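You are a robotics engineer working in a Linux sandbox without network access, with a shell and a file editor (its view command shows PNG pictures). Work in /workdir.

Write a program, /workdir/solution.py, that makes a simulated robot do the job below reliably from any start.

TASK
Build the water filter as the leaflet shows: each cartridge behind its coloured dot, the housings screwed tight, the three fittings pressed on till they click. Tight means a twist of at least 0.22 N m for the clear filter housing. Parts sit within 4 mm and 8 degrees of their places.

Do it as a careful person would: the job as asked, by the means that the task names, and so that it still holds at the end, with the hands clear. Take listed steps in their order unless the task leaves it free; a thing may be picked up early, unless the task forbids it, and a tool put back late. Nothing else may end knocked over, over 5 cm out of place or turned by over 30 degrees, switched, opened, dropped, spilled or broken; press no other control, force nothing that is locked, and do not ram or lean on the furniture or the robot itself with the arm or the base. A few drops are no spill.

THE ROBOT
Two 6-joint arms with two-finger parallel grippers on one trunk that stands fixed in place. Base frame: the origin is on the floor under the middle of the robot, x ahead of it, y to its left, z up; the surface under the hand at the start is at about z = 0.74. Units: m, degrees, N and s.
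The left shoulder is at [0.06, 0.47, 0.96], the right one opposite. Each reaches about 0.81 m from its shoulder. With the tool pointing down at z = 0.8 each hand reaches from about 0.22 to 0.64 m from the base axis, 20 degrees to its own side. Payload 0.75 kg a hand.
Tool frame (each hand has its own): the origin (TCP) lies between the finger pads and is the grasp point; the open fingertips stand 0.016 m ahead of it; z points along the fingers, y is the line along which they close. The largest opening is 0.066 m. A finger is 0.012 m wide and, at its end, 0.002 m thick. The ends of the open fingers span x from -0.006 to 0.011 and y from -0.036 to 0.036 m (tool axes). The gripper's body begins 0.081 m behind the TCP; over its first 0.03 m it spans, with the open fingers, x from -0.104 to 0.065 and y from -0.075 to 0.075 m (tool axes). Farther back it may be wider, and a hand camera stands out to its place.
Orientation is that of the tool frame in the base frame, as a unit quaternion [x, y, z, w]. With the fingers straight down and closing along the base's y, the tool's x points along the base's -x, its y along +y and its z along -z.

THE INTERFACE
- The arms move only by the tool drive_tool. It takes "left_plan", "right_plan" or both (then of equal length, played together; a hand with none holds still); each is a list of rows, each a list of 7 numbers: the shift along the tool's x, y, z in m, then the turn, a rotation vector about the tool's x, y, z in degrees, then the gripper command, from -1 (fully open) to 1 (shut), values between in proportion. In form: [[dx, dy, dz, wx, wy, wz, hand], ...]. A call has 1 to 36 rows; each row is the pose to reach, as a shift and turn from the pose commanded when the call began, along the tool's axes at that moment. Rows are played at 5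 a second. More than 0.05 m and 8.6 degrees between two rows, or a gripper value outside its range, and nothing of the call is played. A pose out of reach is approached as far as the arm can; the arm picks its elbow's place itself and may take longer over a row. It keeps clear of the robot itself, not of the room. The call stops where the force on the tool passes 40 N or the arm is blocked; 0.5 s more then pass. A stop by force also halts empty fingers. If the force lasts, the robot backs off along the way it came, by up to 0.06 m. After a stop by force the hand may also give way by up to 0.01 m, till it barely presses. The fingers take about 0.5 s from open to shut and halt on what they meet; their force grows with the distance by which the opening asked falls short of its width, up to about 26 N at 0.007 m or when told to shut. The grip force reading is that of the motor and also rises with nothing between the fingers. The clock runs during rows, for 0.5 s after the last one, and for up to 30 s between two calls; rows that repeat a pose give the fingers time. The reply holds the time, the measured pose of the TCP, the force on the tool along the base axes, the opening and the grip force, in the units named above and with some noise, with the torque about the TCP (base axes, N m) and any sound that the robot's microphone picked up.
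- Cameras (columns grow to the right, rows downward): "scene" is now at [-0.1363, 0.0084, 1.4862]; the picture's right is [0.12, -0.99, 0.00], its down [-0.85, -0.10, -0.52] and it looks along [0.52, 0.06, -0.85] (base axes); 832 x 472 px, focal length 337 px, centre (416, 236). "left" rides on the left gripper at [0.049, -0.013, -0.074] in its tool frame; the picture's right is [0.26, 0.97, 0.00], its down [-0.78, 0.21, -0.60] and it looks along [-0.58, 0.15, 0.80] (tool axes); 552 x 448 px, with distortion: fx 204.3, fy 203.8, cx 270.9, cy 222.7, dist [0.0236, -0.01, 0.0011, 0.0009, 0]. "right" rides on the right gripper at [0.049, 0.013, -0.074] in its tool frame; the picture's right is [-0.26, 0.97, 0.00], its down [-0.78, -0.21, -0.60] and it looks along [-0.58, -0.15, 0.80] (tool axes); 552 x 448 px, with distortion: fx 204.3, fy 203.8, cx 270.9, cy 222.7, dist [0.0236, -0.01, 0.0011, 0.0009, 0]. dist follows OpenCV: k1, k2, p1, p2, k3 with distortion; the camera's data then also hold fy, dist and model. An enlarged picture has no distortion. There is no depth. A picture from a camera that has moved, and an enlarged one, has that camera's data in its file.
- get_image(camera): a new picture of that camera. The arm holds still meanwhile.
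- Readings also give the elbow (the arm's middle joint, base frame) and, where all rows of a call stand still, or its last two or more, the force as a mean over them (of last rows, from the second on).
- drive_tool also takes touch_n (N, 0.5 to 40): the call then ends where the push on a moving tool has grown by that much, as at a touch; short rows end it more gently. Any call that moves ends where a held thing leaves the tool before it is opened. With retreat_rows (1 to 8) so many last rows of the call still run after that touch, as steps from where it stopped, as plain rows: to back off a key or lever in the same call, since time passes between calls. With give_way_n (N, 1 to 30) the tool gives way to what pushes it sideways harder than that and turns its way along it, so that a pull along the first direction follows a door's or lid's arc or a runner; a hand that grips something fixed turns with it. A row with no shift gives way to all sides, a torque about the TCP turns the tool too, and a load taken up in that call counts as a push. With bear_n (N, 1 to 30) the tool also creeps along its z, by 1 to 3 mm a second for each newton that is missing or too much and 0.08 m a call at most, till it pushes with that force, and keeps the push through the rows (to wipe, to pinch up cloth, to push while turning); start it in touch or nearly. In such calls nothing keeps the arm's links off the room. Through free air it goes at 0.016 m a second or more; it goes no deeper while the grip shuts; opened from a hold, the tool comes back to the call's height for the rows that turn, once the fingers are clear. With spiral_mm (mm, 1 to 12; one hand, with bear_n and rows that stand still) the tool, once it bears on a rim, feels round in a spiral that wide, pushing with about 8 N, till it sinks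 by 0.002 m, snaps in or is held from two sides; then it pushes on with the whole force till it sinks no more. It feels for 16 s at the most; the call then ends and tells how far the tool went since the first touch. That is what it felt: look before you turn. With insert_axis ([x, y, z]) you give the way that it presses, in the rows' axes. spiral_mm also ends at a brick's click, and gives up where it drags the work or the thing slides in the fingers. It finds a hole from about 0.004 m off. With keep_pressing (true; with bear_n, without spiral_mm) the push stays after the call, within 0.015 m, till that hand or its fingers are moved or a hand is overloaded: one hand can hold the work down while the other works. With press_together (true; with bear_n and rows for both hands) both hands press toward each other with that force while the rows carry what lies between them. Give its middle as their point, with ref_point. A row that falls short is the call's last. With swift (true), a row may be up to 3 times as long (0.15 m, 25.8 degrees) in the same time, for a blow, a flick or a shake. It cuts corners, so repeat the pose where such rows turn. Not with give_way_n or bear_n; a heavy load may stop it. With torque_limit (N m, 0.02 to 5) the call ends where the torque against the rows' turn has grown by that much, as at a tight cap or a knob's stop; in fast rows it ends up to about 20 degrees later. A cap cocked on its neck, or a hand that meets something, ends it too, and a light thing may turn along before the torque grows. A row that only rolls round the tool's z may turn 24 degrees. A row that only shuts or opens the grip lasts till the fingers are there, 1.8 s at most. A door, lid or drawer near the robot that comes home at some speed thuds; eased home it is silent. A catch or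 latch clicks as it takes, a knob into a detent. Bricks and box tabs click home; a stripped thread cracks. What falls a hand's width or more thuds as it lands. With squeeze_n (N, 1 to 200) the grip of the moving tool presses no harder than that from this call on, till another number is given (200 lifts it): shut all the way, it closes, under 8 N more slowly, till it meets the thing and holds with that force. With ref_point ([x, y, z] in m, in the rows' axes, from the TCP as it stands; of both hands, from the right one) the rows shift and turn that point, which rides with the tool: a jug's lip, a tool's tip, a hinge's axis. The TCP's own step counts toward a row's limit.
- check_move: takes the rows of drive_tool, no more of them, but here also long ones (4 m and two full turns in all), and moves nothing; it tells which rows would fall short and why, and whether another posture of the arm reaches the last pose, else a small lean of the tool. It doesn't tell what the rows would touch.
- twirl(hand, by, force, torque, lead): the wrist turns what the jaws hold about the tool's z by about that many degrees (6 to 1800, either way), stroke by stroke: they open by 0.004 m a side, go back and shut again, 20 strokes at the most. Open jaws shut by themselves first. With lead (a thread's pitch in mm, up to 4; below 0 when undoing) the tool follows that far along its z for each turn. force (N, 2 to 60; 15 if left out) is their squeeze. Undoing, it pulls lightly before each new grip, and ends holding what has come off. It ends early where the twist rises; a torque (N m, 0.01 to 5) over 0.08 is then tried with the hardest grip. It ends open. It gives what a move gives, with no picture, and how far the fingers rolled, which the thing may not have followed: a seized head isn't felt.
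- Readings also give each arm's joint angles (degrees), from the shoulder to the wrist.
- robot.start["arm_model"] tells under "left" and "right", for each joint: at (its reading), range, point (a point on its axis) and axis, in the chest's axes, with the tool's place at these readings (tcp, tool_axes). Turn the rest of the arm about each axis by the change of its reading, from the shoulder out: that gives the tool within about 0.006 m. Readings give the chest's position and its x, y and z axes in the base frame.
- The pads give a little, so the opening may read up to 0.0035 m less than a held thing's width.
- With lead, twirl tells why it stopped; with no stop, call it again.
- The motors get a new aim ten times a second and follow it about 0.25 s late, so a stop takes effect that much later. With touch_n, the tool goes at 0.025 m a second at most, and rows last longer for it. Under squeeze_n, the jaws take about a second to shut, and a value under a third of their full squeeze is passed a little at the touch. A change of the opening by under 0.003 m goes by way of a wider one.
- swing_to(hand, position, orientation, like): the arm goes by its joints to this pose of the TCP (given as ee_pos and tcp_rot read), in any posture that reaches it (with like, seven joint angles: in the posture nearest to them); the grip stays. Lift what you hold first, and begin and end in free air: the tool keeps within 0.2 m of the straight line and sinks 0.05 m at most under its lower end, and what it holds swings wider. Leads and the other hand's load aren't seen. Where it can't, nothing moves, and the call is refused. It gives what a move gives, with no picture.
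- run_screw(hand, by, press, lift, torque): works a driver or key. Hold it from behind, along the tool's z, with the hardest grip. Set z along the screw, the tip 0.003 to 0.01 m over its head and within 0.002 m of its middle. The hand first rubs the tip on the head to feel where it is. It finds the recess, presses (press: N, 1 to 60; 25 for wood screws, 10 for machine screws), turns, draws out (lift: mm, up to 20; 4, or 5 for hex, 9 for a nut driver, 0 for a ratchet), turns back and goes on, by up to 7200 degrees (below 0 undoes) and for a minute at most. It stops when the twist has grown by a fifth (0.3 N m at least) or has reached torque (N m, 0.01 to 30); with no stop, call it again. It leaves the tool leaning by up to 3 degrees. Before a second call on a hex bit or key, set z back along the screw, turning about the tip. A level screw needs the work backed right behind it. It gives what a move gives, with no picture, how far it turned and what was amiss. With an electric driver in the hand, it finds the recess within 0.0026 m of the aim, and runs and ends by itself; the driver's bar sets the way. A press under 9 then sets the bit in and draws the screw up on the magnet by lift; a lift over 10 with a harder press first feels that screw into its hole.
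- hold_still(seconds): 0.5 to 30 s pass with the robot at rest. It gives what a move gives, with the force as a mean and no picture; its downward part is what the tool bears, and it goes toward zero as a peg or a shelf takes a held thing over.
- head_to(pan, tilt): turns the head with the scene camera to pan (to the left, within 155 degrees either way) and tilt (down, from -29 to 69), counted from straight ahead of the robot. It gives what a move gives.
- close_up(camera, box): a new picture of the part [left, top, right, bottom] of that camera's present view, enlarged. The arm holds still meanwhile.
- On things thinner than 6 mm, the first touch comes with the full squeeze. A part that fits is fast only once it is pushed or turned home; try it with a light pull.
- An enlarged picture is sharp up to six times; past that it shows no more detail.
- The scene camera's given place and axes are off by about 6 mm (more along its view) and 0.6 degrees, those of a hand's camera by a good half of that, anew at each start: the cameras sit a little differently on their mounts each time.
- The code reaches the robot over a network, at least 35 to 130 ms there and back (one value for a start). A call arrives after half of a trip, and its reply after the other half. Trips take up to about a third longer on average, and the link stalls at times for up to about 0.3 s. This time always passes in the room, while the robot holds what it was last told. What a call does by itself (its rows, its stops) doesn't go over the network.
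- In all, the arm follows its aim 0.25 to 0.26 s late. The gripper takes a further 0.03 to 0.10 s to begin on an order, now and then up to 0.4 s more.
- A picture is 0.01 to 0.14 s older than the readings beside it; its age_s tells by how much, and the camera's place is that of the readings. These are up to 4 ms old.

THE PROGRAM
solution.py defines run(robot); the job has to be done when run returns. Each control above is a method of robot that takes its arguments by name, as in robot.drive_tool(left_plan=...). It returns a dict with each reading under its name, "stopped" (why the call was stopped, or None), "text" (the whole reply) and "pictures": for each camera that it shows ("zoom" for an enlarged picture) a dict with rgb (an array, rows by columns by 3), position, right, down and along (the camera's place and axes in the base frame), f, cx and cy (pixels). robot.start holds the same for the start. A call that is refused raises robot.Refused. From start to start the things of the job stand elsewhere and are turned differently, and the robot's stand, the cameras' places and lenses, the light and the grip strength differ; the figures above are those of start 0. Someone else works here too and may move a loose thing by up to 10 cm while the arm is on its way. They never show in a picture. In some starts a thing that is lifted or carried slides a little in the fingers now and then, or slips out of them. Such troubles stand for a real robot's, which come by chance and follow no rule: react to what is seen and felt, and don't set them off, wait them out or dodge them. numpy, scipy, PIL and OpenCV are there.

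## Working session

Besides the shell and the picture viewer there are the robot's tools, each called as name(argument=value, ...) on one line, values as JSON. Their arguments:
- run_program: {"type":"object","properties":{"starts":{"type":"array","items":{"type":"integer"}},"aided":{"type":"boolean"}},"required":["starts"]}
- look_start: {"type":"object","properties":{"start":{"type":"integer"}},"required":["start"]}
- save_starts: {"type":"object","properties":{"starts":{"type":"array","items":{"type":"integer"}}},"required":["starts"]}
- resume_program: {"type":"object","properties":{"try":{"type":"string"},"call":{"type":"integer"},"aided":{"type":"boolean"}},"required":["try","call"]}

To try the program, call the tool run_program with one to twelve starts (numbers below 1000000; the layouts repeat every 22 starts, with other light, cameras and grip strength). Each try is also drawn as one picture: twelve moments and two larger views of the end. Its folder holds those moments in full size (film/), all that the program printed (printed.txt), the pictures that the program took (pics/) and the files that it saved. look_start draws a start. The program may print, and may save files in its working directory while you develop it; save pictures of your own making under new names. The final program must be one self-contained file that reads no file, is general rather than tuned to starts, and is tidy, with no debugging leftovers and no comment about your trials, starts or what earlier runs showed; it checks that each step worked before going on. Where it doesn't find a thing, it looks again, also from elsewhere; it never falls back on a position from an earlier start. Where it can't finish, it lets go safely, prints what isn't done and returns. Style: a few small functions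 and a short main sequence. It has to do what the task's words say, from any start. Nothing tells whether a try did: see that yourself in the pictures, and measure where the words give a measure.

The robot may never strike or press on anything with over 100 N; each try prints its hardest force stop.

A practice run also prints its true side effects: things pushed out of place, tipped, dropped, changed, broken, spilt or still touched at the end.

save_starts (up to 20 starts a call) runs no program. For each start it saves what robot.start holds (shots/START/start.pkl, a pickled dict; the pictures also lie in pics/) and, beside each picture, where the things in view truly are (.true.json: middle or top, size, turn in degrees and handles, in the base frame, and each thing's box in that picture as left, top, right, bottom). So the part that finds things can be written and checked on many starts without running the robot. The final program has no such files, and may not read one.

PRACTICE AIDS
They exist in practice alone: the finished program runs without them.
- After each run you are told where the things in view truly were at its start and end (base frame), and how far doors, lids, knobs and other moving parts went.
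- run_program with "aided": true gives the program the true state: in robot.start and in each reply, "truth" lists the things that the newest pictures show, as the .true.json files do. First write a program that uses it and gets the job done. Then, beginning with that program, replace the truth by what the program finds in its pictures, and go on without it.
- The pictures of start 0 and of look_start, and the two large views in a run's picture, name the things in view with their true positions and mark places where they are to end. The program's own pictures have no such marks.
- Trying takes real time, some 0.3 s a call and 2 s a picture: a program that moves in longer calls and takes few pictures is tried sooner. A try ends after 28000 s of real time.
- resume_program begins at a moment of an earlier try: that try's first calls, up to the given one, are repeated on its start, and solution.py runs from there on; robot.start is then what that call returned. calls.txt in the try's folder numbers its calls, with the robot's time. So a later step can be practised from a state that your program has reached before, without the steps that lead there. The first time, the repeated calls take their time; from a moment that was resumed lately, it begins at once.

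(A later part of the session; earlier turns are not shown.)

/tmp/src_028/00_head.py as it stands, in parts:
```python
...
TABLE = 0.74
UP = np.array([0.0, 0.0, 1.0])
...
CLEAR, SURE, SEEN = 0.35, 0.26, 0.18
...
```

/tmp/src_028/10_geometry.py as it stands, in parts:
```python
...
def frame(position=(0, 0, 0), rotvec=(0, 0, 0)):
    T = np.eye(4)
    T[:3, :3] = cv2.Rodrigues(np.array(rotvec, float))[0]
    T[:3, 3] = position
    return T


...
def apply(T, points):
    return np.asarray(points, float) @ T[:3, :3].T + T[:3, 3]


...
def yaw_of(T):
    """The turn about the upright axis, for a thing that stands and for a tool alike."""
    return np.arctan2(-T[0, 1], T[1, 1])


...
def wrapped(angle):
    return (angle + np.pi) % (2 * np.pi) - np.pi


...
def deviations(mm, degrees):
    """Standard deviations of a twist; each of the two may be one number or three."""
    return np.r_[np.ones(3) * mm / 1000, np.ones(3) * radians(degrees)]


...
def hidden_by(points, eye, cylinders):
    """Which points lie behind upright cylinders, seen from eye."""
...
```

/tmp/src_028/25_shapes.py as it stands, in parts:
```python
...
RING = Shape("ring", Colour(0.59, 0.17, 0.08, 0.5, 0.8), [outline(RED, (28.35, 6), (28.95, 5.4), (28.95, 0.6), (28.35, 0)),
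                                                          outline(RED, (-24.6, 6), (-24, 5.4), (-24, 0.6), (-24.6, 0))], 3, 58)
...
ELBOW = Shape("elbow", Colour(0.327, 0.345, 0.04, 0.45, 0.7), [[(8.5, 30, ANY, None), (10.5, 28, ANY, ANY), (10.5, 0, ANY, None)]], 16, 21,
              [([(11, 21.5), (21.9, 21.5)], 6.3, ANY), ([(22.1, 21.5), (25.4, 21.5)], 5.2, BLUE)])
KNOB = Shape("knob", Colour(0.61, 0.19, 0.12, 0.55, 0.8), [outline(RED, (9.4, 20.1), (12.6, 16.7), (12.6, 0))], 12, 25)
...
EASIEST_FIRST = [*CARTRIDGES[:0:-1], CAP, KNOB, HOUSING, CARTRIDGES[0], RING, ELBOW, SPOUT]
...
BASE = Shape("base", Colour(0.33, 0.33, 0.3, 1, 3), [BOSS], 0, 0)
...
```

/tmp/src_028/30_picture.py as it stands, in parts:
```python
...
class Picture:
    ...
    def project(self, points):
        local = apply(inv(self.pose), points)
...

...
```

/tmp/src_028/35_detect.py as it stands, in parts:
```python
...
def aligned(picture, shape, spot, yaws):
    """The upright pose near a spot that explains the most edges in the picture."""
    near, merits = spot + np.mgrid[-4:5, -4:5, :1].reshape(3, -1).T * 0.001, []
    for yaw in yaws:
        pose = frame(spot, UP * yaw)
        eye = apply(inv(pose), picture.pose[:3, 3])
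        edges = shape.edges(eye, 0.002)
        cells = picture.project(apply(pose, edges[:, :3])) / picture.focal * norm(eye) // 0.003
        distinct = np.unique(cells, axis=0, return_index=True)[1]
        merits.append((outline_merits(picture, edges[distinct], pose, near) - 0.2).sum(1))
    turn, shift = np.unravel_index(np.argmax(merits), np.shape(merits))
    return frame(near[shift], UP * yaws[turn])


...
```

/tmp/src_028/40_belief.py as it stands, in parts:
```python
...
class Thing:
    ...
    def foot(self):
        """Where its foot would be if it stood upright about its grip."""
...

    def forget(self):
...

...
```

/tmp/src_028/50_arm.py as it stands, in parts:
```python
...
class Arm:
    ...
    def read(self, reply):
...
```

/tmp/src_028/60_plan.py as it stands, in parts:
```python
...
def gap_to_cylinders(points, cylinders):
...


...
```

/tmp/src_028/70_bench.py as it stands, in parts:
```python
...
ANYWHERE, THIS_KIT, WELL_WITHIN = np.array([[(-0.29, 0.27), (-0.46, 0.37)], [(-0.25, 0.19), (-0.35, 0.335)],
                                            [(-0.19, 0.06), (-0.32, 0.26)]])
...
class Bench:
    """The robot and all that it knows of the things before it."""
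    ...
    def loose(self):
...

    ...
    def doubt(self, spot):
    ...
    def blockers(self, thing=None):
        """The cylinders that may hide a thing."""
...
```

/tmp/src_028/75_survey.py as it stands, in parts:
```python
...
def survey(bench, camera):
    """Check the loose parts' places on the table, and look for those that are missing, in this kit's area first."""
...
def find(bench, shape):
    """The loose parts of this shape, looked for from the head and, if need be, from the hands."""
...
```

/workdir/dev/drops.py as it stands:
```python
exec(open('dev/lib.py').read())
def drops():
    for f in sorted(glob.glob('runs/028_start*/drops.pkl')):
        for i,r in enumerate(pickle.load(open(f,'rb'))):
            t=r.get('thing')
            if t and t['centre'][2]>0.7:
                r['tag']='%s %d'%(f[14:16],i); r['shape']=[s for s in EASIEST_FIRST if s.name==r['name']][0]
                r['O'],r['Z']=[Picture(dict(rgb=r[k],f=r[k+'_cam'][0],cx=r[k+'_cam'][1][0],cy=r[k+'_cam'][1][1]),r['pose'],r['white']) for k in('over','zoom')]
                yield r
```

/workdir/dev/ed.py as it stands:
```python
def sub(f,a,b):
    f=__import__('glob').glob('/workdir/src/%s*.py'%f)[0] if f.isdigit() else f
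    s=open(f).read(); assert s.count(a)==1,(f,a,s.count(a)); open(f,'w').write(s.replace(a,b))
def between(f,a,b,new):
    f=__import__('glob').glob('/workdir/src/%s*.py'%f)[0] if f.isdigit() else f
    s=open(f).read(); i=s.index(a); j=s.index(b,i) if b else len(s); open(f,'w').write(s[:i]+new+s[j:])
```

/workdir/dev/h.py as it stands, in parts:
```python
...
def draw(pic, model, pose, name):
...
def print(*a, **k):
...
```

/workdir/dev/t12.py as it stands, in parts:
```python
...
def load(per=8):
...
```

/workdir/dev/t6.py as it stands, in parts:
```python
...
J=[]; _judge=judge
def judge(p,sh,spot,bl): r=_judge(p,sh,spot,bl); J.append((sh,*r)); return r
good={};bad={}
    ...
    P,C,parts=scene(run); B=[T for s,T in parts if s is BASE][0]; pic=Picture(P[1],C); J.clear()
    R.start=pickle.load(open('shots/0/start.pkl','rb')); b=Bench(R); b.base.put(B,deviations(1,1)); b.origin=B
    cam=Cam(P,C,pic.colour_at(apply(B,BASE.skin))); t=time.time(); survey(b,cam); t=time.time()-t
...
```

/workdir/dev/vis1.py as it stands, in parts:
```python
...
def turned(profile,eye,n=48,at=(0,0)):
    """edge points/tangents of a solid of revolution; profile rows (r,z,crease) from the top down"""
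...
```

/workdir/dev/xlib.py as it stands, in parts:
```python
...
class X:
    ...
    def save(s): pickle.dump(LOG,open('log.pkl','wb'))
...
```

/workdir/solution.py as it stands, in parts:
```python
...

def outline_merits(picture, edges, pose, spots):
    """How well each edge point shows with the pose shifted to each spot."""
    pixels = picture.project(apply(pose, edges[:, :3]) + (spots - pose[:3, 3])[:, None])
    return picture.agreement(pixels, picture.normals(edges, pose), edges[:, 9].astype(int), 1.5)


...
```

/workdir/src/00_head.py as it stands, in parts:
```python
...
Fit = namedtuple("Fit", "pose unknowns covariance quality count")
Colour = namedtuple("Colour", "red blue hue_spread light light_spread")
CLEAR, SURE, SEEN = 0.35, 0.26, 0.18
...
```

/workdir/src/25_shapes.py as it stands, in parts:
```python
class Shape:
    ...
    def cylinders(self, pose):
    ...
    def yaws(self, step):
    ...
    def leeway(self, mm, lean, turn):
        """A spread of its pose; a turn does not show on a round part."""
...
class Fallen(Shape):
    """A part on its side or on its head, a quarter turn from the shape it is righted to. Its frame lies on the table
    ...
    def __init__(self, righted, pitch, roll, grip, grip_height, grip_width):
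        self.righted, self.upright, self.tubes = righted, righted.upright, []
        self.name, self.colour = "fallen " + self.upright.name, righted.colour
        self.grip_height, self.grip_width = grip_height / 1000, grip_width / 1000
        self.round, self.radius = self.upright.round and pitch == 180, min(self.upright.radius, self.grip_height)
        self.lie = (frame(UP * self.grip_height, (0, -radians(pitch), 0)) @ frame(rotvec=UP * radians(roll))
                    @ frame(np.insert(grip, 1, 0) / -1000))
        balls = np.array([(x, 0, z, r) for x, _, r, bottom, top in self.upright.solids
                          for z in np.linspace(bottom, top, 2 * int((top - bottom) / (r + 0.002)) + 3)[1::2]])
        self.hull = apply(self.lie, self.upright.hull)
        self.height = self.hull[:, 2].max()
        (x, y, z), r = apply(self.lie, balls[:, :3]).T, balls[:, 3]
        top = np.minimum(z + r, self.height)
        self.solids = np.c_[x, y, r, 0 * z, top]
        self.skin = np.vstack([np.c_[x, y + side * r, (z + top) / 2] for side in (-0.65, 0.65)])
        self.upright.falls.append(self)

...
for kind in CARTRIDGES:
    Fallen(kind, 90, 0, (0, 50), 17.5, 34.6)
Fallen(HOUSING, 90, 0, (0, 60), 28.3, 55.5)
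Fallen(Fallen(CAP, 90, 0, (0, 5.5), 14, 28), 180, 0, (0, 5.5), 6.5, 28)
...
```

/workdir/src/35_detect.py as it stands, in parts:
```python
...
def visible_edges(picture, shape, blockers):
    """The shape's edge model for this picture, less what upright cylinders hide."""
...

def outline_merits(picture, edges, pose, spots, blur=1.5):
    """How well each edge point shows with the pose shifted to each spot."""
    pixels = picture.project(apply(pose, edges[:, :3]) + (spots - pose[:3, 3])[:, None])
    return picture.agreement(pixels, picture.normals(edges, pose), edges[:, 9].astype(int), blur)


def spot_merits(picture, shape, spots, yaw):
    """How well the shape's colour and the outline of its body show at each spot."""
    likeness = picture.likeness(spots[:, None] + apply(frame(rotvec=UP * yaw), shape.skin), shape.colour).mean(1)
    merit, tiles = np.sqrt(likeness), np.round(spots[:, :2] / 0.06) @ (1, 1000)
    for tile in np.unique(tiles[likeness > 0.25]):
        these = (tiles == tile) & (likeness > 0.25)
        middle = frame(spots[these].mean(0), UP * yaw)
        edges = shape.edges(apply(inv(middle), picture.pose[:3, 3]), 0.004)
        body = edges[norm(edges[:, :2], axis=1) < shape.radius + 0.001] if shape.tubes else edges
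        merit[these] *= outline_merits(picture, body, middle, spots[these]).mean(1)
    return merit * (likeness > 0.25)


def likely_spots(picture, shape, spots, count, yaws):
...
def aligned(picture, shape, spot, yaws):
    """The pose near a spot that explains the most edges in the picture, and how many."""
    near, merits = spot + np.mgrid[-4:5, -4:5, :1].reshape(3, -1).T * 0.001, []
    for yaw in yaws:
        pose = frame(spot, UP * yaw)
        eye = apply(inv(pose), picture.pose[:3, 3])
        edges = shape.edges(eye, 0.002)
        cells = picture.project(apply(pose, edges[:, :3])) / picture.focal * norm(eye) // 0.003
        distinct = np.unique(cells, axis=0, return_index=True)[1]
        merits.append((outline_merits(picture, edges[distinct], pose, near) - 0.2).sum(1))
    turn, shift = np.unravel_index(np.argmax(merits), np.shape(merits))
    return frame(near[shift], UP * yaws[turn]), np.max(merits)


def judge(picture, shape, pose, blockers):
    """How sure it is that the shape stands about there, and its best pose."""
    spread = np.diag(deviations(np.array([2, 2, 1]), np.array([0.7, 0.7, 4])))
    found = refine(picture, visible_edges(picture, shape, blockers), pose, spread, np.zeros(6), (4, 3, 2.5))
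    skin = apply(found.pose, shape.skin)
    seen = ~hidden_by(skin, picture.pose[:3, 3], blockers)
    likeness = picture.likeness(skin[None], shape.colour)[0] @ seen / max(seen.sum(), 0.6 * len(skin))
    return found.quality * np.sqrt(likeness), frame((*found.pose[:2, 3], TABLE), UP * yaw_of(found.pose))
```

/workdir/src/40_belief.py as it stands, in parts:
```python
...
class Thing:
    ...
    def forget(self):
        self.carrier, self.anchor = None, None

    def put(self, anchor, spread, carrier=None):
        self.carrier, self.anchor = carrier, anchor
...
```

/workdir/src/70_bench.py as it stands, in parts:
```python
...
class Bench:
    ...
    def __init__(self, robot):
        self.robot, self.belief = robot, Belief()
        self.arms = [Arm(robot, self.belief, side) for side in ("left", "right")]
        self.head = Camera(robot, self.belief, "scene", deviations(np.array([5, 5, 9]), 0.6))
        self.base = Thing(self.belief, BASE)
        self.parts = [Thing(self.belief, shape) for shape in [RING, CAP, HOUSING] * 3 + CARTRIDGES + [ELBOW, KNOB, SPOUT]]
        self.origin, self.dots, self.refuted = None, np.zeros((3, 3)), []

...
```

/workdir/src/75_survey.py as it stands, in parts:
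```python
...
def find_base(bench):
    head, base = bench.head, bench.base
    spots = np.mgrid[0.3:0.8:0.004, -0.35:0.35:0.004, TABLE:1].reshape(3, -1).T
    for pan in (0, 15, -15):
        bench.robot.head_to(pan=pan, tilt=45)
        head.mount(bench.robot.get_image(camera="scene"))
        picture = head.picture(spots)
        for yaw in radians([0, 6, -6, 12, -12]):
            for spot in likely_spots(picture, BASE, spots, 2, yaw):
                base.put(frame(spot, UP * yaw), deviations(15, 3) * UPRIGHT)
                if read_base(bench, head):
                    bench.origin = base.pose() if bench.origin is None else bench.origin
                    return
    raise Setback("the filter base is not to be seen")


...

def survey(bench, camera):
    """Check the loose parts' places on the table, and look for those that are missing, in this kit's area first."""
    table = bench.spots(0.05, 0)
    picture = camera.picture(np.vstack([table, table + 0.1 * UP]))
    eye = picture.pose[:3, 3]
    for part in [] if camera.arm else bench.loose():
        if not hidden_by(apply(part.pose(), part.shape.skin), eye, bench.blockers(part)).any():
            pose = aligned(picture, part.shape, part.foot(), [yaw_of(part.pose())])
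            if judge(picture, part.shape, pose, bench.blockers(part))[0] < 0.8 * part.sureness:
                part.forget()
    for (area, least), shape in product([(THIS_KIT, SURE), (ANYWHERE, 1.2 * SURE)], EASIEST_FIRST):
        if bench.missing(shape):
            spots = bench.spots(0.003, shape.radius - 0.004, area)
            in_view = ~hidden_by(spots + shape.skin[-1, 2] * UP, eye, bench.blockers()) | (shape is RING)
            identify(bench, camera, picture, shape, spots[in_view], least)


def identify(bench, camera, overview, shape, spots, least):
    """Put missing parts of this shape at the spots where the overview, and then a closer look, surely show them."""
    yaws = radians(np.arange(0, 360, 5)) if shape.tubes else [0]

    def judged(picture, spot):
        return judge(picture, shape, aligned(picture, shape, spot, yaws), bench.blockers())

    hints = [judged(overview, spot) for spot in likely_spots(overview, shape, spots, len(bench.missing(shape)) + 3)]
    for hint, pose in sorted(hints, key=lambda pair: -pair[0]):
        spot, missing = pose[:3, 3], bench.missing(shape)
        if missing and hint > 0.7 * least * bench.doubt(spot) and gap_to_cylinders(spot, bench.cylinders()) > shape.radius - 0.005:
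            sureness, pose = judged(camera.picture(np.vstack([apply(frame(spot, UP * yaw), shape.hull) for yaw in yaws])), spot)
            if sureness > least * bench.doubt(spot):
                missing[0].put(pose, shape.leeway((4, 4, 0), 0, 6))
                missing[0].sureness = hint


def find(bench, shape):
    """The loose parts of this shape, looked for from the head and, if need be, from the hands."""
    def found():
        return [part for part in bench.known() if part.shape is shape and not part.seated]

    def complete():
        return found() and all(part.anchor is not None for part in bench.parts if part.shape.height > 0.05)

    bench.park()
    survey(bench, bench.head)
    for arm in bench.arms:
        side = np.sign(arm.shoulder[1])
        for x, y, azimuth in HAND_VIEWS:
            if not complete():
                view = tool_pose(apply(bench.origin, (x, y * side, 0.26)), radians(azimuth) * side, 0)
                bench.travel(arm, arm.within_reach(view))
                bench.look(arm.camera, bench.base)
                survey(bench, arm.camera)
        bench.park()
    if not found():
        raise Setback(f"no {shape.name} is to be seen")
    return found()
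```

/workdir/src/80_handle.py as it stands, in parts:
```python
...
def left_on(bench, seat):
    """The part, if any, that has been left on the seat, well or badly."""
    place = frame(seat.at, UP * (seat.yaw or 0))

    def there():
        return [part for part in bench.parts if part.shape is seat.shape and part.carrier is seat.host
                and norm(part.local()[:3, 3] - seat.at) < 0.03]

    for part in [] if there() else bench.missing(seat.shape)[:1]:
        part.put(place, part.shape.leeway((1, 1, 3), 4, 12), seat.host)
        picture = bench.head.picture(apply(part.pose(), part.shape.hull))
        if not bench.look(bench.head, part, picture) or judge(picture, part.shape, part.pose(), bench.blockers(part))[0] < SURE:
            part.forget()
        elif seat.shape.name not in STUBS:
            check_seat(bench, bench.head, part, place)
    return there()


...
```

```bash
cd /workdir; cat > /tmp/e.py <<'E'
exec(open('dev/ed.py').read())
sub('35','spots[:, :2] / 0.06','spots[:, :2] / 0.09')
sub('35','def outline_merits(picture, edges, pose, spots, blur=1.5):','def outline_merits(picture, edges, pose, spots):')
sub('35','astype(int), blur)','astype(int), 1.5)')
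sub('25','''        self.skin = np.vstack([np.c_[x, y + side * r, (z + top) / 2] for side in (-0.65, 0.65)])''','''        self.skin = np.vstack([np.c_[x, y + side * r, (z + top) / 2][:6] for side in (-0.65, 0.65)])''')
sub('40','''        self.carrier, self.anchor = None, None

    def put''','''        self.shape, self.carrier, self.anchor = self.shape.upright, None, None

    def put''')
sub('70','self.origin, self.dots, self.refuted = None, np.zeros((3, 3)), []','self.origin, self.dots, self.refuted, self.upset = None, np.zeros((3, 3)), [], False')
sub('75','likely_spots(picture, BASE, spots, 2, yaw)','likely_spots(picture, BASE, spots, 2, [yaw])')
between('75','def survey','def find(','''def survey(bench, camera):
    """Check the loose parts' places on the table, and look for those that are missing, in this kit's area first."""
    table = bench.spots(0.05, 0)
    picture = camera.picture(np.vstack([table, table + 0.1 * UP]))
    for part in [] if camera.arm else bench.loose():
        if not hidden_by(apply(part.pose(), part.shape.skin), picture.pose[:3, 3], bench.blockers(part)).any():
            pose, _ = aligned(picture, part.shape, part.foot(), [yaw_of(part.pose())])
            if judge(picture, part.shape, pose, bench.blockers(part))[0] < 0.8 * part.sureness:
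                part.forget()
    for (area, least), kind in product([(THIS_KIT, SURE), (ANYWHERE, 1.2 * SURE)], EASIEST_FIRST):
        if bench.missing(kind):
            hints = [hint for shape in [kind] + kind.falls * bench.upset for hint in sightings(bench, picture, shape, area)]
            identify(bench, camera, sorted(hints, key=lambda hint: -hint.sureness), least)


def sightings(bench, picture, shape, area):
    """The places in the area where the picture best shows this shape."""
    fallen = shape is not shape.upright
    spots = bench.spots(0.005 if fallen else 0.003, shape.radius - 0.004, area)
    spots = spots[~hidden_by(spots + shape.skin[-1, 2] * UP, picture.pose[:3, 3], bench.blockers()) | (shape is RING) | fallen]
    spots = likely_spots(picture, shape, spots, len(bench.missing(shape.upright)) + 3, shape.yaws(10) if fallen else [0])
    return [judge(picture, shape, aligned(picture, shape, spot, shape.yaws(5))[0], bench.blockers()) for spot in spots]


def identify(bench, camera, hints, least):
    """Put missing parts where a closer look bears out a hint; of rival shapes at one place, take that which explains the most."""
    for hint in hints:
        spot, missing = hint.pose[:3, 3], bench.missing(hint.shape.upright)
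        if missing and hint.sureness > 0.7 * least * bench.doubt(spot) and gap_to_cylinders(spot, bench.cylinders()) > hint.shape.radius - 0.005:
            picture = camera.picture(np.vstack([apply(frame(spot, UP * yaw), hint.shape.hull) for yaw in hint.shape.yaws(30)]))
            rivals = [(rival.shape, *aligned(picture, rival.shape, rival.pose[:3, 3], rival.shape.yaws(5)))
                      for rival in hints if norm(rival.pose[:3, 3] - spot) < 0.015]
            found = judge(picture, *max(rivals, key=lambda rival: rival[2])[:2], bench.blockers())
            if found.sureness > least * bench.doubt(spot):
                missing[0].shape, missing[0].sureness = found.shape, hint.sureness
                missing[0].put(found.pose, found.shape.leeway((4, 4, 0), 0, 6))


''')
sub('35','''    """How sure it is that the shape stands about there, and its best pose."""''','''    """How sure it is that the shape rests about there, and its best pose."""''')
sub('35','return found.quality * np.sqrt(likeness), frame((*found.pose[:2, 3], TABLE), UP * yaw_of(found.pose))','return Sighting(found.quality * np.sqrt(likeness), frame((*found.pose[:2, 3], TABLE), UP * yaw_of(found.pose)), shape)')
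sub('00','Colour = namedtuple','Sighting = namedtuple("Sighting", "sureness pose shape")\nColour = namedtuple')
sub('75','bench.blockers(part))[0] < 0.8','bench.blockers(part)).sureness < 0.8')
sub('80','bench.blockers(part))[0] < SURE','bench.blockers(part)).sureness < SURE')
sub('dev/t6.py','J.append((sh,*r))','J.append((sh,*r[:2]))')
E
python3 /tmp/e.py; cat > dev/t16.py <<'E'
# offline test of finding fallen parts: python3 dev/t16.py k n
exec(open('dev/drops.py').read())
class R: start=pickle.load(open('shots/0/start.pkl','rb'))
OUT=pickle.load(open('/tmp/fallen_poses.pkl','rb'))
class Cam:
    arm=None
    def __init__(s,r): s.r=r
    def picture(s,points):
        px=s.r['Z'].project(points); return s.r['Z'] if px.min()>-10 and (px.max(0)<np.array(s.r['Z'].rgb.shape[1::-1])+10).all() else s.r['O']
J=[]; _judge=judge
def judge(p,sh,spot,bl): r=_judge(p,sh,spot,bl); J.append((p,r)); return r
todo=[r for r in drops() if r['thing']['tilt']>20 or r['shape'] in(ELBOW,KNOB)]
if len(sys.argv)>3: todo=[r for r in todo if any(a in r['tag']+' '+r['shape'].name for a in sys.argv[3:])]
for r in todo[int(sys.argv[1])::int(sys.argv[2])]:
    t=r['thing']; sh=r['shape']; J.clear()
    b=Bench(R); b.base.put(r['base'],deviations(1,1)); b.origin=r['origin']; t0=time.time(); b.upset=True
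    for u in r['truth']:
        for s in EASIEST_FIRST:
            if s.name in u['name'] and u['tilt']<5 and u['centre'][2]>.7 and u['centre'][0]>0 and b.missing(s) and u['centre']!=t['centre']:
                yaw=radians(u['yaw']+{ELBOW:180}.get(s,0)); off={'elbow':.0077,'spout':.0225}.get(s.name,0)
                b.missing(s)[0].put(frame((u['centre'][0]-off*np.cos(yaw),u['centre'][1]-off*np.sin(yaw),TABLE),UP*yaw),deviations(1,1))
    for p in b.loose(): p.sureness=0
    mine=b.missing(sh); b.parts=[p for p in b.parts if p.anchor is not None or p.shape is sh]
    survey(b,Cam(r)); c=np.array(t['centre'][:2])
    f=lambda shape,T:'%d:%.0fmm'%(([sh]+sh.falls).index(shape),1000*norm(T[:2,3]-c))
    near=[(p is r['Z'],s) for p,s in J if s.shape.upright is sh and norm(s.pose[:2,3]-c)<.04]
    print(r['tag'],sh.name,t['tilt'],'%.0fs'%(time.time()-t0),'FOUND',[f(p.shape,p.pose())+' dyaw%.0f'%np.degrees(wrapped(yaw_of(p.pose())-yaw_of(OUT[r['tag']][1]))) for p in mine if p.anchor is not None],
          'near',' '.join('%s%s=%.2f'%('Z'*z,f(s.shape,s.pose),s.sureness) for z,s in near if s.sureness>.15),'| false %.2f'%max([s.sureness for p,s in J if s.shape.upright is sh and norm(s.pose[:2,3]-c)>.04 and not any(norm(s.pose[:2,3]-q.foot()[:2])<.01 for q in b.loose() if q not in mine)]+[0]),flush=True)
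E
export OMP_NUM_THREADS=1; (timeout 560 python3 dev/t16.py 0 2 > /tmp/o0 2>&1 &  timeout 560 python3 dev/t16.py 1 2 > /tmp/o1 2>&1; wait); sort -k3,3 -s /tmp/o0 /tmp/o1
```

```text
51 7 black cartridge 90 4s FOUND ['1:2mm dyaw0'] near 1:1mm=0.39 1:21mm=0.16 Z1:2mm=0.36 | false 0.24
45 1 elbow 180 26s FOUND ['0:13mm dyaw124'] near 0:13mm=0.30 1:3mm=0.16 2:8mm=0.38 3:3mm=0.28 Z0:13mm=0.26 | false 0.26
44 2 elbow 90 31s FOUND ['3:7mm dyaw-1'] near 0:6mm=0.27 0:14mm=0.25 1:7mm=0.21 1:7mm=0.22 2:7mm=0.20 2:14mm=0.17 3:7mm=0.38 3:10mm=0.17 Z3:7mm=0.37 | false 0.25
48 2 elbow 0 32s FOUND ['0:3mm dyaw4'] near 0:2mm=0.30 2:6mm=0.24 2:10mm=0.19 3:4mm=0.20 Z0:3mm=0.41 | false 0.21
51 2 elbow 90 29s FOUND ['3:5mm dyaw1'] near 0:17mm=0.21 0:11mm=0.21 1:3mm=0.31 1:14mm=0.20 2:8mm=0.19 3:5mm=0.39 3:11mm=0.19 Z3:5mm=0.43 | false 0.15
55 2 elbow 0 26s FOUND ['0:9mm dyaw-22'] near 0:9mm=0.42 1:10mm=0.21 2:3mm=0.31 3:4mm=0.17 Z0:9mm=0.39 | false 0.26
56 2 elbow 90 22s FOUND ['3:12mm dyaw-1'] near 0:11mm=0.23 0:5mm=0.22 1:8mm=0.24 2:11mm=0.21 3:12mm=0.42 Z3:12mm=0.45 | false 0.35
62 2 elbow 90 24s FOUND ['3:10mm dyaw84'] near 0:14mm=0.31 0:8mm=0.23 0:13mm=0.19 1:5mm=0.20 2:5mm=0.21 3:10mm=0.46 Z3:10mm=0.33 | false 0.20
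56 3 end piece 85 3s FOUND ['1:6mm dyaw177'] near 0:9mm=0.20 1:6mm=0.46 2:9mm=0.20 Z1:6mm=0.32 | false 0.16
56 6 end piece 180 4s FOUND ['2:6mm dyaw0', '1:168mm dyaw-11'] near 0:6mm=0.37 0:7mm=0.24 1:6mm=0.37 1:6mm=0.35 1:12mm=0.20 2:5mm=0.50 Z2:6mm=0.61 | false 0.45
56 9 green cartridge 90 3s FOUND ['1:6mm dyaw0'] near 1:6mm=0.59 1:20mm=0.37 1:9mm=0.34 1:35mm=0.28 Z1:6mm=0.55 | false 0.08
45 8 green cartridge 90 5s FOUND ['1:4mm dyaw-0'] near 1:3mm=0.42 1:6mm=0.28 1:10mm=0.23 Z1:4mm=0.42 | false 0.00
62 9 green cartridge 90 3s FOUND ['1:4mm dyaw-0'] near 1:6mm=0.63 1:5mm=0.62 1:21mm=0.34 1:16mm=0.32 Z1:4mm=0.61 | false 0.00
46 7 housing 90 10s FOUND ['1:3mm dyaw-0'] near 1:3mm=0.55 1:18mm=0.38 Z1:3mm=0.47 | false 0.11
51 8 housing 90 11s FOUND ['1:5mm dyaw-0'] near 1:4mm=0.66 1:14mm=0.44 1:9mm=0.46 Z1:5mm=0.51 | false 0.11
62 8 housing 90 6s FOUND ['1:3mm dyaw0'] near 1:3mm=0.57 1:13mm=0.35 1:19mm=0.37 1:39mm=0.27 Z1:3mm=0.54 | false 0.10
62 10 housing 90 7s FOUND ['1:185mm dyaw160', '1:3mm dyaw-0'] near 1:4mm=0.52 1:14mm=0.33 1:19mm=0.33 Z1:3mm=0.46 | false 0.52
44 8 housing 90 9s FOUND ['1:4mm dyaw-0'] near 1:4mm=0.59 1:20mm=0.38 1:29mm=0.27 Z1:4mm=0.53 | false 0.05
46 9 housing 90 23s FOUND ['1:167mm dyaw-46'] near 1:2mm=0.34 1:17mm=0.22 Z1:1mm=0.25 1:2mm=0.34 Z1:1mm=0.25 | false 0.55
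48 8 housing 90 10s FOUND ['1:4mm dyaw-0'] near 1:5mm=0.59 1:17mm=0.42 1:22mm=0.39 Z1:4mm=0.44 | false 0.03
51 10 housing 90 12s FOUND ['1:5mm dyaw-0', '1:183mm dyaw-149'] near 1:4mm=0.65 1:14mm=0.44 1:9mm=0.46 Z1:5mm=0.50 | false 0.54
56 8 housing 90 7s FOUND ['1:5mm dyaw-179'] near 1:5mm=0.56 1:19mm=0.33 1:17mm=0.35 Z1:5mm=0.41 | false 0.26
56 10 housing 90 7s FOUND ['1:150mm dyaw-3', '1:4mm dyaw-0'] near 1:4mm=0.42 1:18mm=0.26 Z1:4mm=0.29 | false 0.55
44 1 knob 0 9s FOUND [] near 1:1mm=0.31 2:1mm=0.21 1:1mm=0.31 2:1mm=0.21 | false 0.00
46 1 knob 180 3s FOUND ['1:4mm dyaw-35'] near 0:5mm=0.35 1:3mm=0.50 2:4mm=0.47 Z1:4mm=0.40 | false 0.00
48 1 knob 0 10s FOUND [] near 0:5mm=0.36 0:12mm=0.16 1:2mm=0.26 2:3mm=0.34 Z1:2mm=0.22 Z1:2mm=0.22 Z1:2mm=0.22 0:5mm=0.36 1:2mm=0.26 2:3mm=0.34 Z1:2mm=0.22 Z1:2mm=0.22 Z1:2mm=0.22 | false 0.00
51 1 knob 0 5s FOUND ['0:3mm dyaw-0'] near 0:3mm=0.60 1:5mm=0.39 2:4mm=0.52 Z0:3mm=0.58 | false 0.15
55 1 knob 0 3s FOUND ['2:6mm dyaw-0'] near 0:3mm=0.44 0:5mm=0.22 1:7mm=0.34 2:5mm=0.40 Z2:6mm=0.40 | false 0.06
56 1 knob 0 5s FOUND ['1:7mm dyaw152'] near 0:6mm=0.41 0:14mm=0.23 1:6mm=0.41 2:6mm=0.42 2:12mm=0.22 Z1:7mm=0.33 | false 0.10
62 1 knob 0 3s FOUND ['1:3mm dyaw155'] near 0:5mm=0.60 0:14mm=0.29 1:4mm=0.55 2:4mm=0.57 Z1:3mm=0.42 | false 0.00
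55 4 spout 95 49s FOUND ['2:300mm dyaw-110'] near  | false 0.35
62 4 spout 96 42s FOUND ['2:209mm dyaw138'] near 0:37mm=0.18 2:31mm=0.39 | false 0.44
45 3 spout 94 52s FOUND ['1:195mm dyaw175'] near  | false 0.30
44 5 white cartridge 90 10s FOUND ['1:1mm dyaw0'] near 1:3mm=0.70 1:1mm=0.69 1:23mm=0.47 1:23mm=0.38 Z1:1mm=0.65 | false 0.14
45 4 white cartridge 90 8s FOUND ['1:7mm dyaw180'] near 1:7mm=0.74 1:17mm=0.46 1:11mm=0.45 Z1:7mm=0.67 | false 0.28
48 5 white cartridge 86 13s FOUND ['1:12mm dyaw180'] near 1:13mm=0.62 1:23mm=0.36 1:7mm=0.46 Z1:12mm=0.46 | false 0.24
51 5 white cartridge 86 8s FOUND ['1:213mm dyaw-161'] near 1:9mm=0.62 | false 0.32
46 4 white cartridge 90 8s FOUND ['1:4mm dyaw0'] near 1:10mm=0.50 Z1:4mm=0.51 | false 0.21
55 5 white cartridge 90 6s FOUND ['1:7mm dyaw0'] near 0:40mm=0.19 0:22mm=0.15 1:6mm=0.51 1:18mm=0.31 1:12mm=0.34 Z1:7mm=0.49 | false 0.16
56 5 white cartridge 90 8s FOUND ['1:12mm dyaw180'] near 1:12mm=0.64 1:5mm=0.45 1:22mm=0.41 1:13mm=0.40 Z1:12mm=0.63 | false 0.24
62 5 white cartridge 90 5s FOUND ['1:5mm dyaw0'] near 1:6mm=0.59 1:14mm=0.32 Z1:5mm=0.57 | false 0.25
```

```bash
cd /workdir; cat > /tmp/e.py <<'E'
exec(open('dev/ed.py').read())
sub('35','explains the most edges in the picture, and how many."""','explains the most edges in the picture."""')
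sub('35','UP * yaws[turn]), np.max(merits)','UP * yaws[turn])')
sub('25','Fallen(kind, 90, 0, (0, 50)','Fallen(kind, 90, 0, (0, 47)')
sub('25','(0, 60), 28.3','(0, 62), 28.3')
s=open('src/35_detect.py').read().rstrip('\n')
open('src/35_detect.py','w').write(s+'''


def examine(picture, shape, spot, blockers):
    """The surest sighting of the shape near a spot, however it is turned."""
    sectors = np.array_split(shape.yaws(5), 1 if shape.round or shape is shape.upright else 8)
    return max((judge(picture, shape, aligned(picture, shape, spot, yaws), blockers) for yaws in sectors), key=credence)


def credence(sighting):
    return sighting.sureness * (1 if sighting.shape is sighting.shape.upright else 0.93)
''')
sub('75','pose, _ = aligned(','pose = aligned(')
sub('75','''    return [judge(picture, shape, aligned(picture, shape, spot, shape.yaws(5))[0], bench.blockers()) for spot in spots]''','''    return [examine(picture, shape, spot, bench.blockers()) for spot in spots]''')
sub('75','sorted(hints, key=lambda hint: -hint.sureness)','sorted(hints, key=credence, reverse=True)')
sub('75','kind.falls * bench.upset','kind.falls * (kind in bench.upset)')
sub('70','np.zeros((3, 3)), [], False','np.zeros((3, 3)), [], set()')
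sub('75','of rival shapes at one place, take that which explains the most.','a part may rest there in more ways than one.')
between('75','            rivals = [(rival.shape','            if found.sureness','''            rivals = [rival for rival in hints if norm(rival.pose[:3, 3] - spot) < 0.015]
            found = max((examine(picture, rival.shape, rival.pose[:3, 3], bench.blockers()) for rival in rivals), key=credence)
''')
sub('dev/t16.py','b.upset=True','b.upset={sh}')
sub('dev/t16.py',"for z,s in near if s.sureness>.15)","for z,s in sorted(near,key=lambda a:(-a[0],-a[1].sureness))[:5])")
E
python3 /tmp/e.py; export OMP_NUM_THREADS=1; (timeout 560 python3 dev/t16.py 0 2 knob elbow cart hous end > /tmp/o0 2>&1 &  timeout 560 python3 dev/t16.py 1 2 knob elbow cart hous end > /tmp/o1 2>&1; wait); sort -k3,3 -s /tmp/o0 /tmp/o1
```

```text
51 7 black cartridge 90 6s FOUND ['1:3mm dyaw0'] near Z1:3mm=0.37 Z1:3mm=0.32 Z1:3mm=0.08 Z1:3mm=0.07 Z1:3mm=0.07 | false 0.24
45 1 elbow 180 32s FOUND ['2:8mm dyaw8'] near Z2:8mm=0.34 Z2:8mm=0.29 Z2:7mm=0.27 Z0:13mm=0.26 Z3:3mm=0.24 | false 0.27
48 2 elbow 0 33s FOUND ['0:3mm dyaw4'] near Z0:3mm=0.41 Z2:4mm=0.39 Z2:5mm=0.37 Z2:6mm=0.33 Z2:11mm=0.29 | false 0.28
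51 2 elbow 90 36s FOUND ['3:5mm dyaw1'] near Z3:5mm=0.43 Z1:4mm=0.26 Z3:9mm=0.19 Z3:6mm=0.18 Z1:5mm=0.18 | false 0.18
55 2 elbow 0 37s FOUND ['0:9mm dyaw-22'] near Z0:9mm=0.39 Z2:4mm=0.29 Z2:2mm=0.28 Z2:8mm=0.23 Z3:4mm=0.17 | false 0.29
44 2 elbow 90 33s FOUND ['3:7mm dyaw0'] near Z3:7mm=0.40 Z3:7mm=0.37 Z0:6mm=0.24 Z3:3mm=0.22 Z2:2mm=0.20 | false 0.27
56 2 elbow 90 28s FOUND ['3:12mm dyaw-1'] near Z3:12mm=0.45 Z2:9mm=0.20 Z2:9mm=0.19 Z2:11mm=0.18 Z0:15mm=0.17 | false 0.41
62 2 elbow 90 35s FOUND ['3:10mm dyaw84'] near Z3:10mm=0.33 Z0:6mm=0.28 Z1:5mm=0.21 Z2:2mm=0.19 Z2:9mm=0.19 | false 0.26
56 3 end piece 85 5s FOUND ['1:6mm dyaw4'] near Z1:6mm=0.30 Z1:6mm=0.29 Z1:8mm=0.17 Z1:9mm=0.17 Z1:8mm=0.17 | false 0.16
56 6 end piece 180 4s FOUND ['2:6mm dyaw0', '1:169mm dyaw164'] near Z2:6mm=0.61 Z0:6mm=0.46 Z0:6mm=0.46 Z0:6mm=0.46 Z1:6mm=0.24 | false 0.53
45 8 green cartridge 90 6s FOUND ['1:3mm dyaw-0'] near Z1:3mm=0.42 Z1:3mm=0.38 Z1:6mm=0.23 Z1:13mm=0.21 Z1:6mm=0.20 | false 0.00
56 9 green cartridge 90 4s FOUND ['1:8mm dyaw0'] near Z1:8mm=0.55 Z1:8mm=0.52 Z1:8mm=0.51 Z1:11mm=0.33 Z1:6mm=0.31 | false 0.08
62 9 green cartridge 90 4s FOUND ['1:6mm dyaw-0'] near Z1:6mm=0.61 Z1:6mm=0.61 Z1:7mm=0.61 Z1:7mm=0.60 Z1:4mm=0.38 | false 0.02
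46 9 housing 90 21s FOUND ['1:3mm dyaw-2', '1:167mm dyaw-46'] near Z1:3mm=0.32 Z1:3mm=0.25 Z1:3mm=0.18 Z1:2mm=0.17 Z1:3mm=0.09 | false 0.55
48 8 housing 90 10s FOUND ['1:3mm dyaw-0'] near Z1:3mm=0.44 Z1:4mm=0.23 Z1:6mm=0.09 Z1:8mm=0.07 Z1:2mm=0.06 | false 0.06
51 10 housing 90 16s FOUND ['1:3mm dyaw-0', '1:185mm dyaw-149'] near Z1:3mm=0.50 Z1:6mm=0.31 Z1:7mm=0.28 Z1:8mm=0.25 Z1:11mm=0.25 | false 0.54
44 8 housing 90 15s FOUND ['1:2mm dyaw-0'] near Z1:2mm=0.53 Z1:4mm=0.28 Z1:4mm=0.09 Z1:7mm=0.09 Z1:2mm=0.07 | false 0.06
46 7 housing 90 7s FOUND ['1:4mm dyaw-0'] near Z1:4mm=0.47 Z1:3mm=0.35 Z1:2mm=0.12 Z1:4mm=0.08 Z1:5mm=0.07 | false 0.12
51 8 housing 90 13s FOUND ['1:3mm dyaw-0'] near Z1:3mm=0.51 Z1:6mm=0.31 Z1:7mm=0.28 Z1:8mm=0.25 Z1:11mm=0.25 | false 0.11
56 8 housing 90 11s FOUND ['1:6mm dyaw-179'] near Z1:6mm=0.41 Z1:5mm=0.22 Z1:7mm=0.08 Z1:9mm=0.08 Z1:6mm=0.08 | false 0.09
56 10 housing 90 9s FOUND ['1:150mm dyaw-3', '1:5mm dyaw-0'] near Z1:5mm=0.30 Z1:5mm=0.22 Z1:4mm=0.08 Z1:9mm=0.08 Z1:6mm=0.06 | false 0.55
62 8 housing 90 10s FOUND ['1:5mm dyaw0'] near Z1:5mm=0.53 Z1:5mm=0.53 Z1:3mm=0.30 Z1:3mm=0.30 Z1:6mm=0.10 | false 0.10
62 10 housing 90 9s FOUND ['1:187mm dyaw160', '1:5mm dyaw0'] near Z1:5mm=0.46 Z1:3mm=0.24 Z1:15mm=0.23 Z1:19mm=0.22 Z1:21mm=0.11 | false 0.52
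44 1 knob 0 6s FOUND ['1:2mm dyaw165'] near Z1:2mm=0.31 Z1:2mm=0.28 Z1:1mm=0.25 Z1:1mm=0.25 Z2:0mm=0.24 | false 0.00
56 1 knob 0 5s FOUND ['1:7mm dyaw-24'] near Z1:7mm=0.34 Z1:7mm=0.33 Z0:7mm=0.31 Z0:7mm=0.30 Z2:7mm=0.30 | false 0.10
62 1 knob 0 3s FOUND ['0:4mm dyaw0'] near Z0:4mm=0.47 Z0:4mm=0.47 Z1:3mm=0.42 Z1:3mm=0.40 Z2:3mm=0.39 | false 0.00
46 1 knob 180 4s FOUND ['2:4mm dyaw-0'] near Z2:4mm=0.41 Z1:4mm=0.41 Z1:4mm=0.40 Z1:4mm=0.39 Z1:4mm=0.37 | false 0.00
48 1 knob 0 4s FOUND ['0:4mm dyaw-10'] near Z1:2mm=0.27 Z2:2mm=0.26 Z0:4mm=0.26 Z1:2mm=0.25 Z1:2mm=0.23 | false 0.00
51 1 knob 0 4s FOUND ['0:3mm dyaw-0'] near Z0:3mm=0.58 Z1:6mm=0.48 Z2:5mm=0.43 Z1:5mm=0.38 Z1:4mm=0.34 | false 0.15
55 1 knob 0 6s FOUND ['0:4mm dyaw-0'] near Z0:4mm=0.44 Z2:6mm=0.40 Z0:5mm=0.38 Z1:7mm=0.28 Z0:4mm=0.26 | false 0.08
44 5 white cartridge 90 9s FOUND ['1:4mm dyaw180'] near Z1:4mm=0.67 Z1:4mm=0.65 Z1:14mm=0.38 Z1:19mm=0.33 Z1:4mm=0.17 | false 0.32
46 4 white cartridge 90 8s FOUND ['1:7mm dyaw0'] near Z1:7mm=0.51 Z1:7mm=0.49 Z1:7mm=0.49 Z1:7mm=0.48 Z1:9mm=0.08 | false 0.23
62 5 white cartridge 90 6s FOUND ['1:4mm dyaw-180'] near Z1:4mm=0.58 Z1:3mm=0.57 Z1:4mm=0.19 Z1:5mm=0.19 Z1:4mm=0.11 | false 0.25
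45 4 white cartridge 90 10s FOUND ['1:6mm dyaw-0'] near Z1:6mm=0.69 Z1:6mm=0.67 Z1:7mm=0.47 Z1:7mm=0.47 Z1:11mm=0.45 | false 0.34
48 5 white cartridge 86 10s FOUND ['1:10mm dyaw180'] near Z1:10mm=0.46 Z1:10mm=0.43 Z1:21mm=0.28 Z1:21mm=0.26 Z1:10mm=0.12 | false 0.34
51 5 white cartridge 86 7s FOUND ['1:26mm dyaw180'] near Z1:26mm=0.31 Z1:26mm=0.28 Z1:26mm=0.13 Z1:27mm=0.12 Z1:28mm=0.07 | false 0.33
55 5 white cartridge 90 12s FOUND ['1:4mm dyaw0'] near Z1:4mm=0.49 Z1:4mm=0.47 Z1:17mm=0.31 Z1:17mm=0.29 Z1:2mm=0.16 | false 0.17
56 5 white cartridge 90 8s FOUND ['1:9mm dyaw180'] near Z1:9mm=0.63 Z1:9mm=0.62 Z1:7mm=0.46 Z1:7mm=0.45 Z1:19mm=0.43 | false 0.24
```

```bash
cd /workdir; cat > /tmp/a.py <<'E'
exec(open('dev/drops.py').read())
ims=[]
def add(r,v):
    s=examine(r['Z'],v,np.array([*r['thing']['centre'][:2],TABLE]),np.zeros((0,5))); s=examine(r['Z'],v,s.pose[:3,3],np.zeros((0,5))); q,T=s[:2]
    px=r['Z'].project(apply(T,v.hull)); c=((px.min(0)+px.max(0))/2).astype(int); h=int(np.ptp(px,axis=0).max()*.7)
    sc=200/h
    for k in (0,1):
        im=draw(r['Z'],visible_edges(r['Z'],v,np.zeros((0,5))),T,None,sc) if k else cv2.resize(r['Z'].rgb.astype(np.uint8),None,fx=sc,fy=sc,interpolation=cv2.INTER_CUBIC)
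        im=cv2.getRectSubPix(im,(400,400),tuple((c*sc).tolist())); cv2.putText(im,'%s %.2f'%(r['tag'],q),(2,14),0,.5,(255,255,0),1); ims.append(im)
for r in drops():
    sh=r['shape']
    if r['tag'] in('44 1','56 1','48 1'): add(r,sh)
    if r['tag'] in('44 5','56 5','62 5','51 7','62 9'): add(r,sh.falls[0])
while len(ims)%4: ims.append(ims[0]*0)
Image.fromarray(np.vstack([np.hstack(ims[i:i+4]) for i in range(0,len(ims),4)])).save('/tmp/fallen.jpg',quality=88)
E
time python3 /tmp/a.py
```

```text
real	0m11.853s
user	0m10.296s
sys	0m1.384s
```

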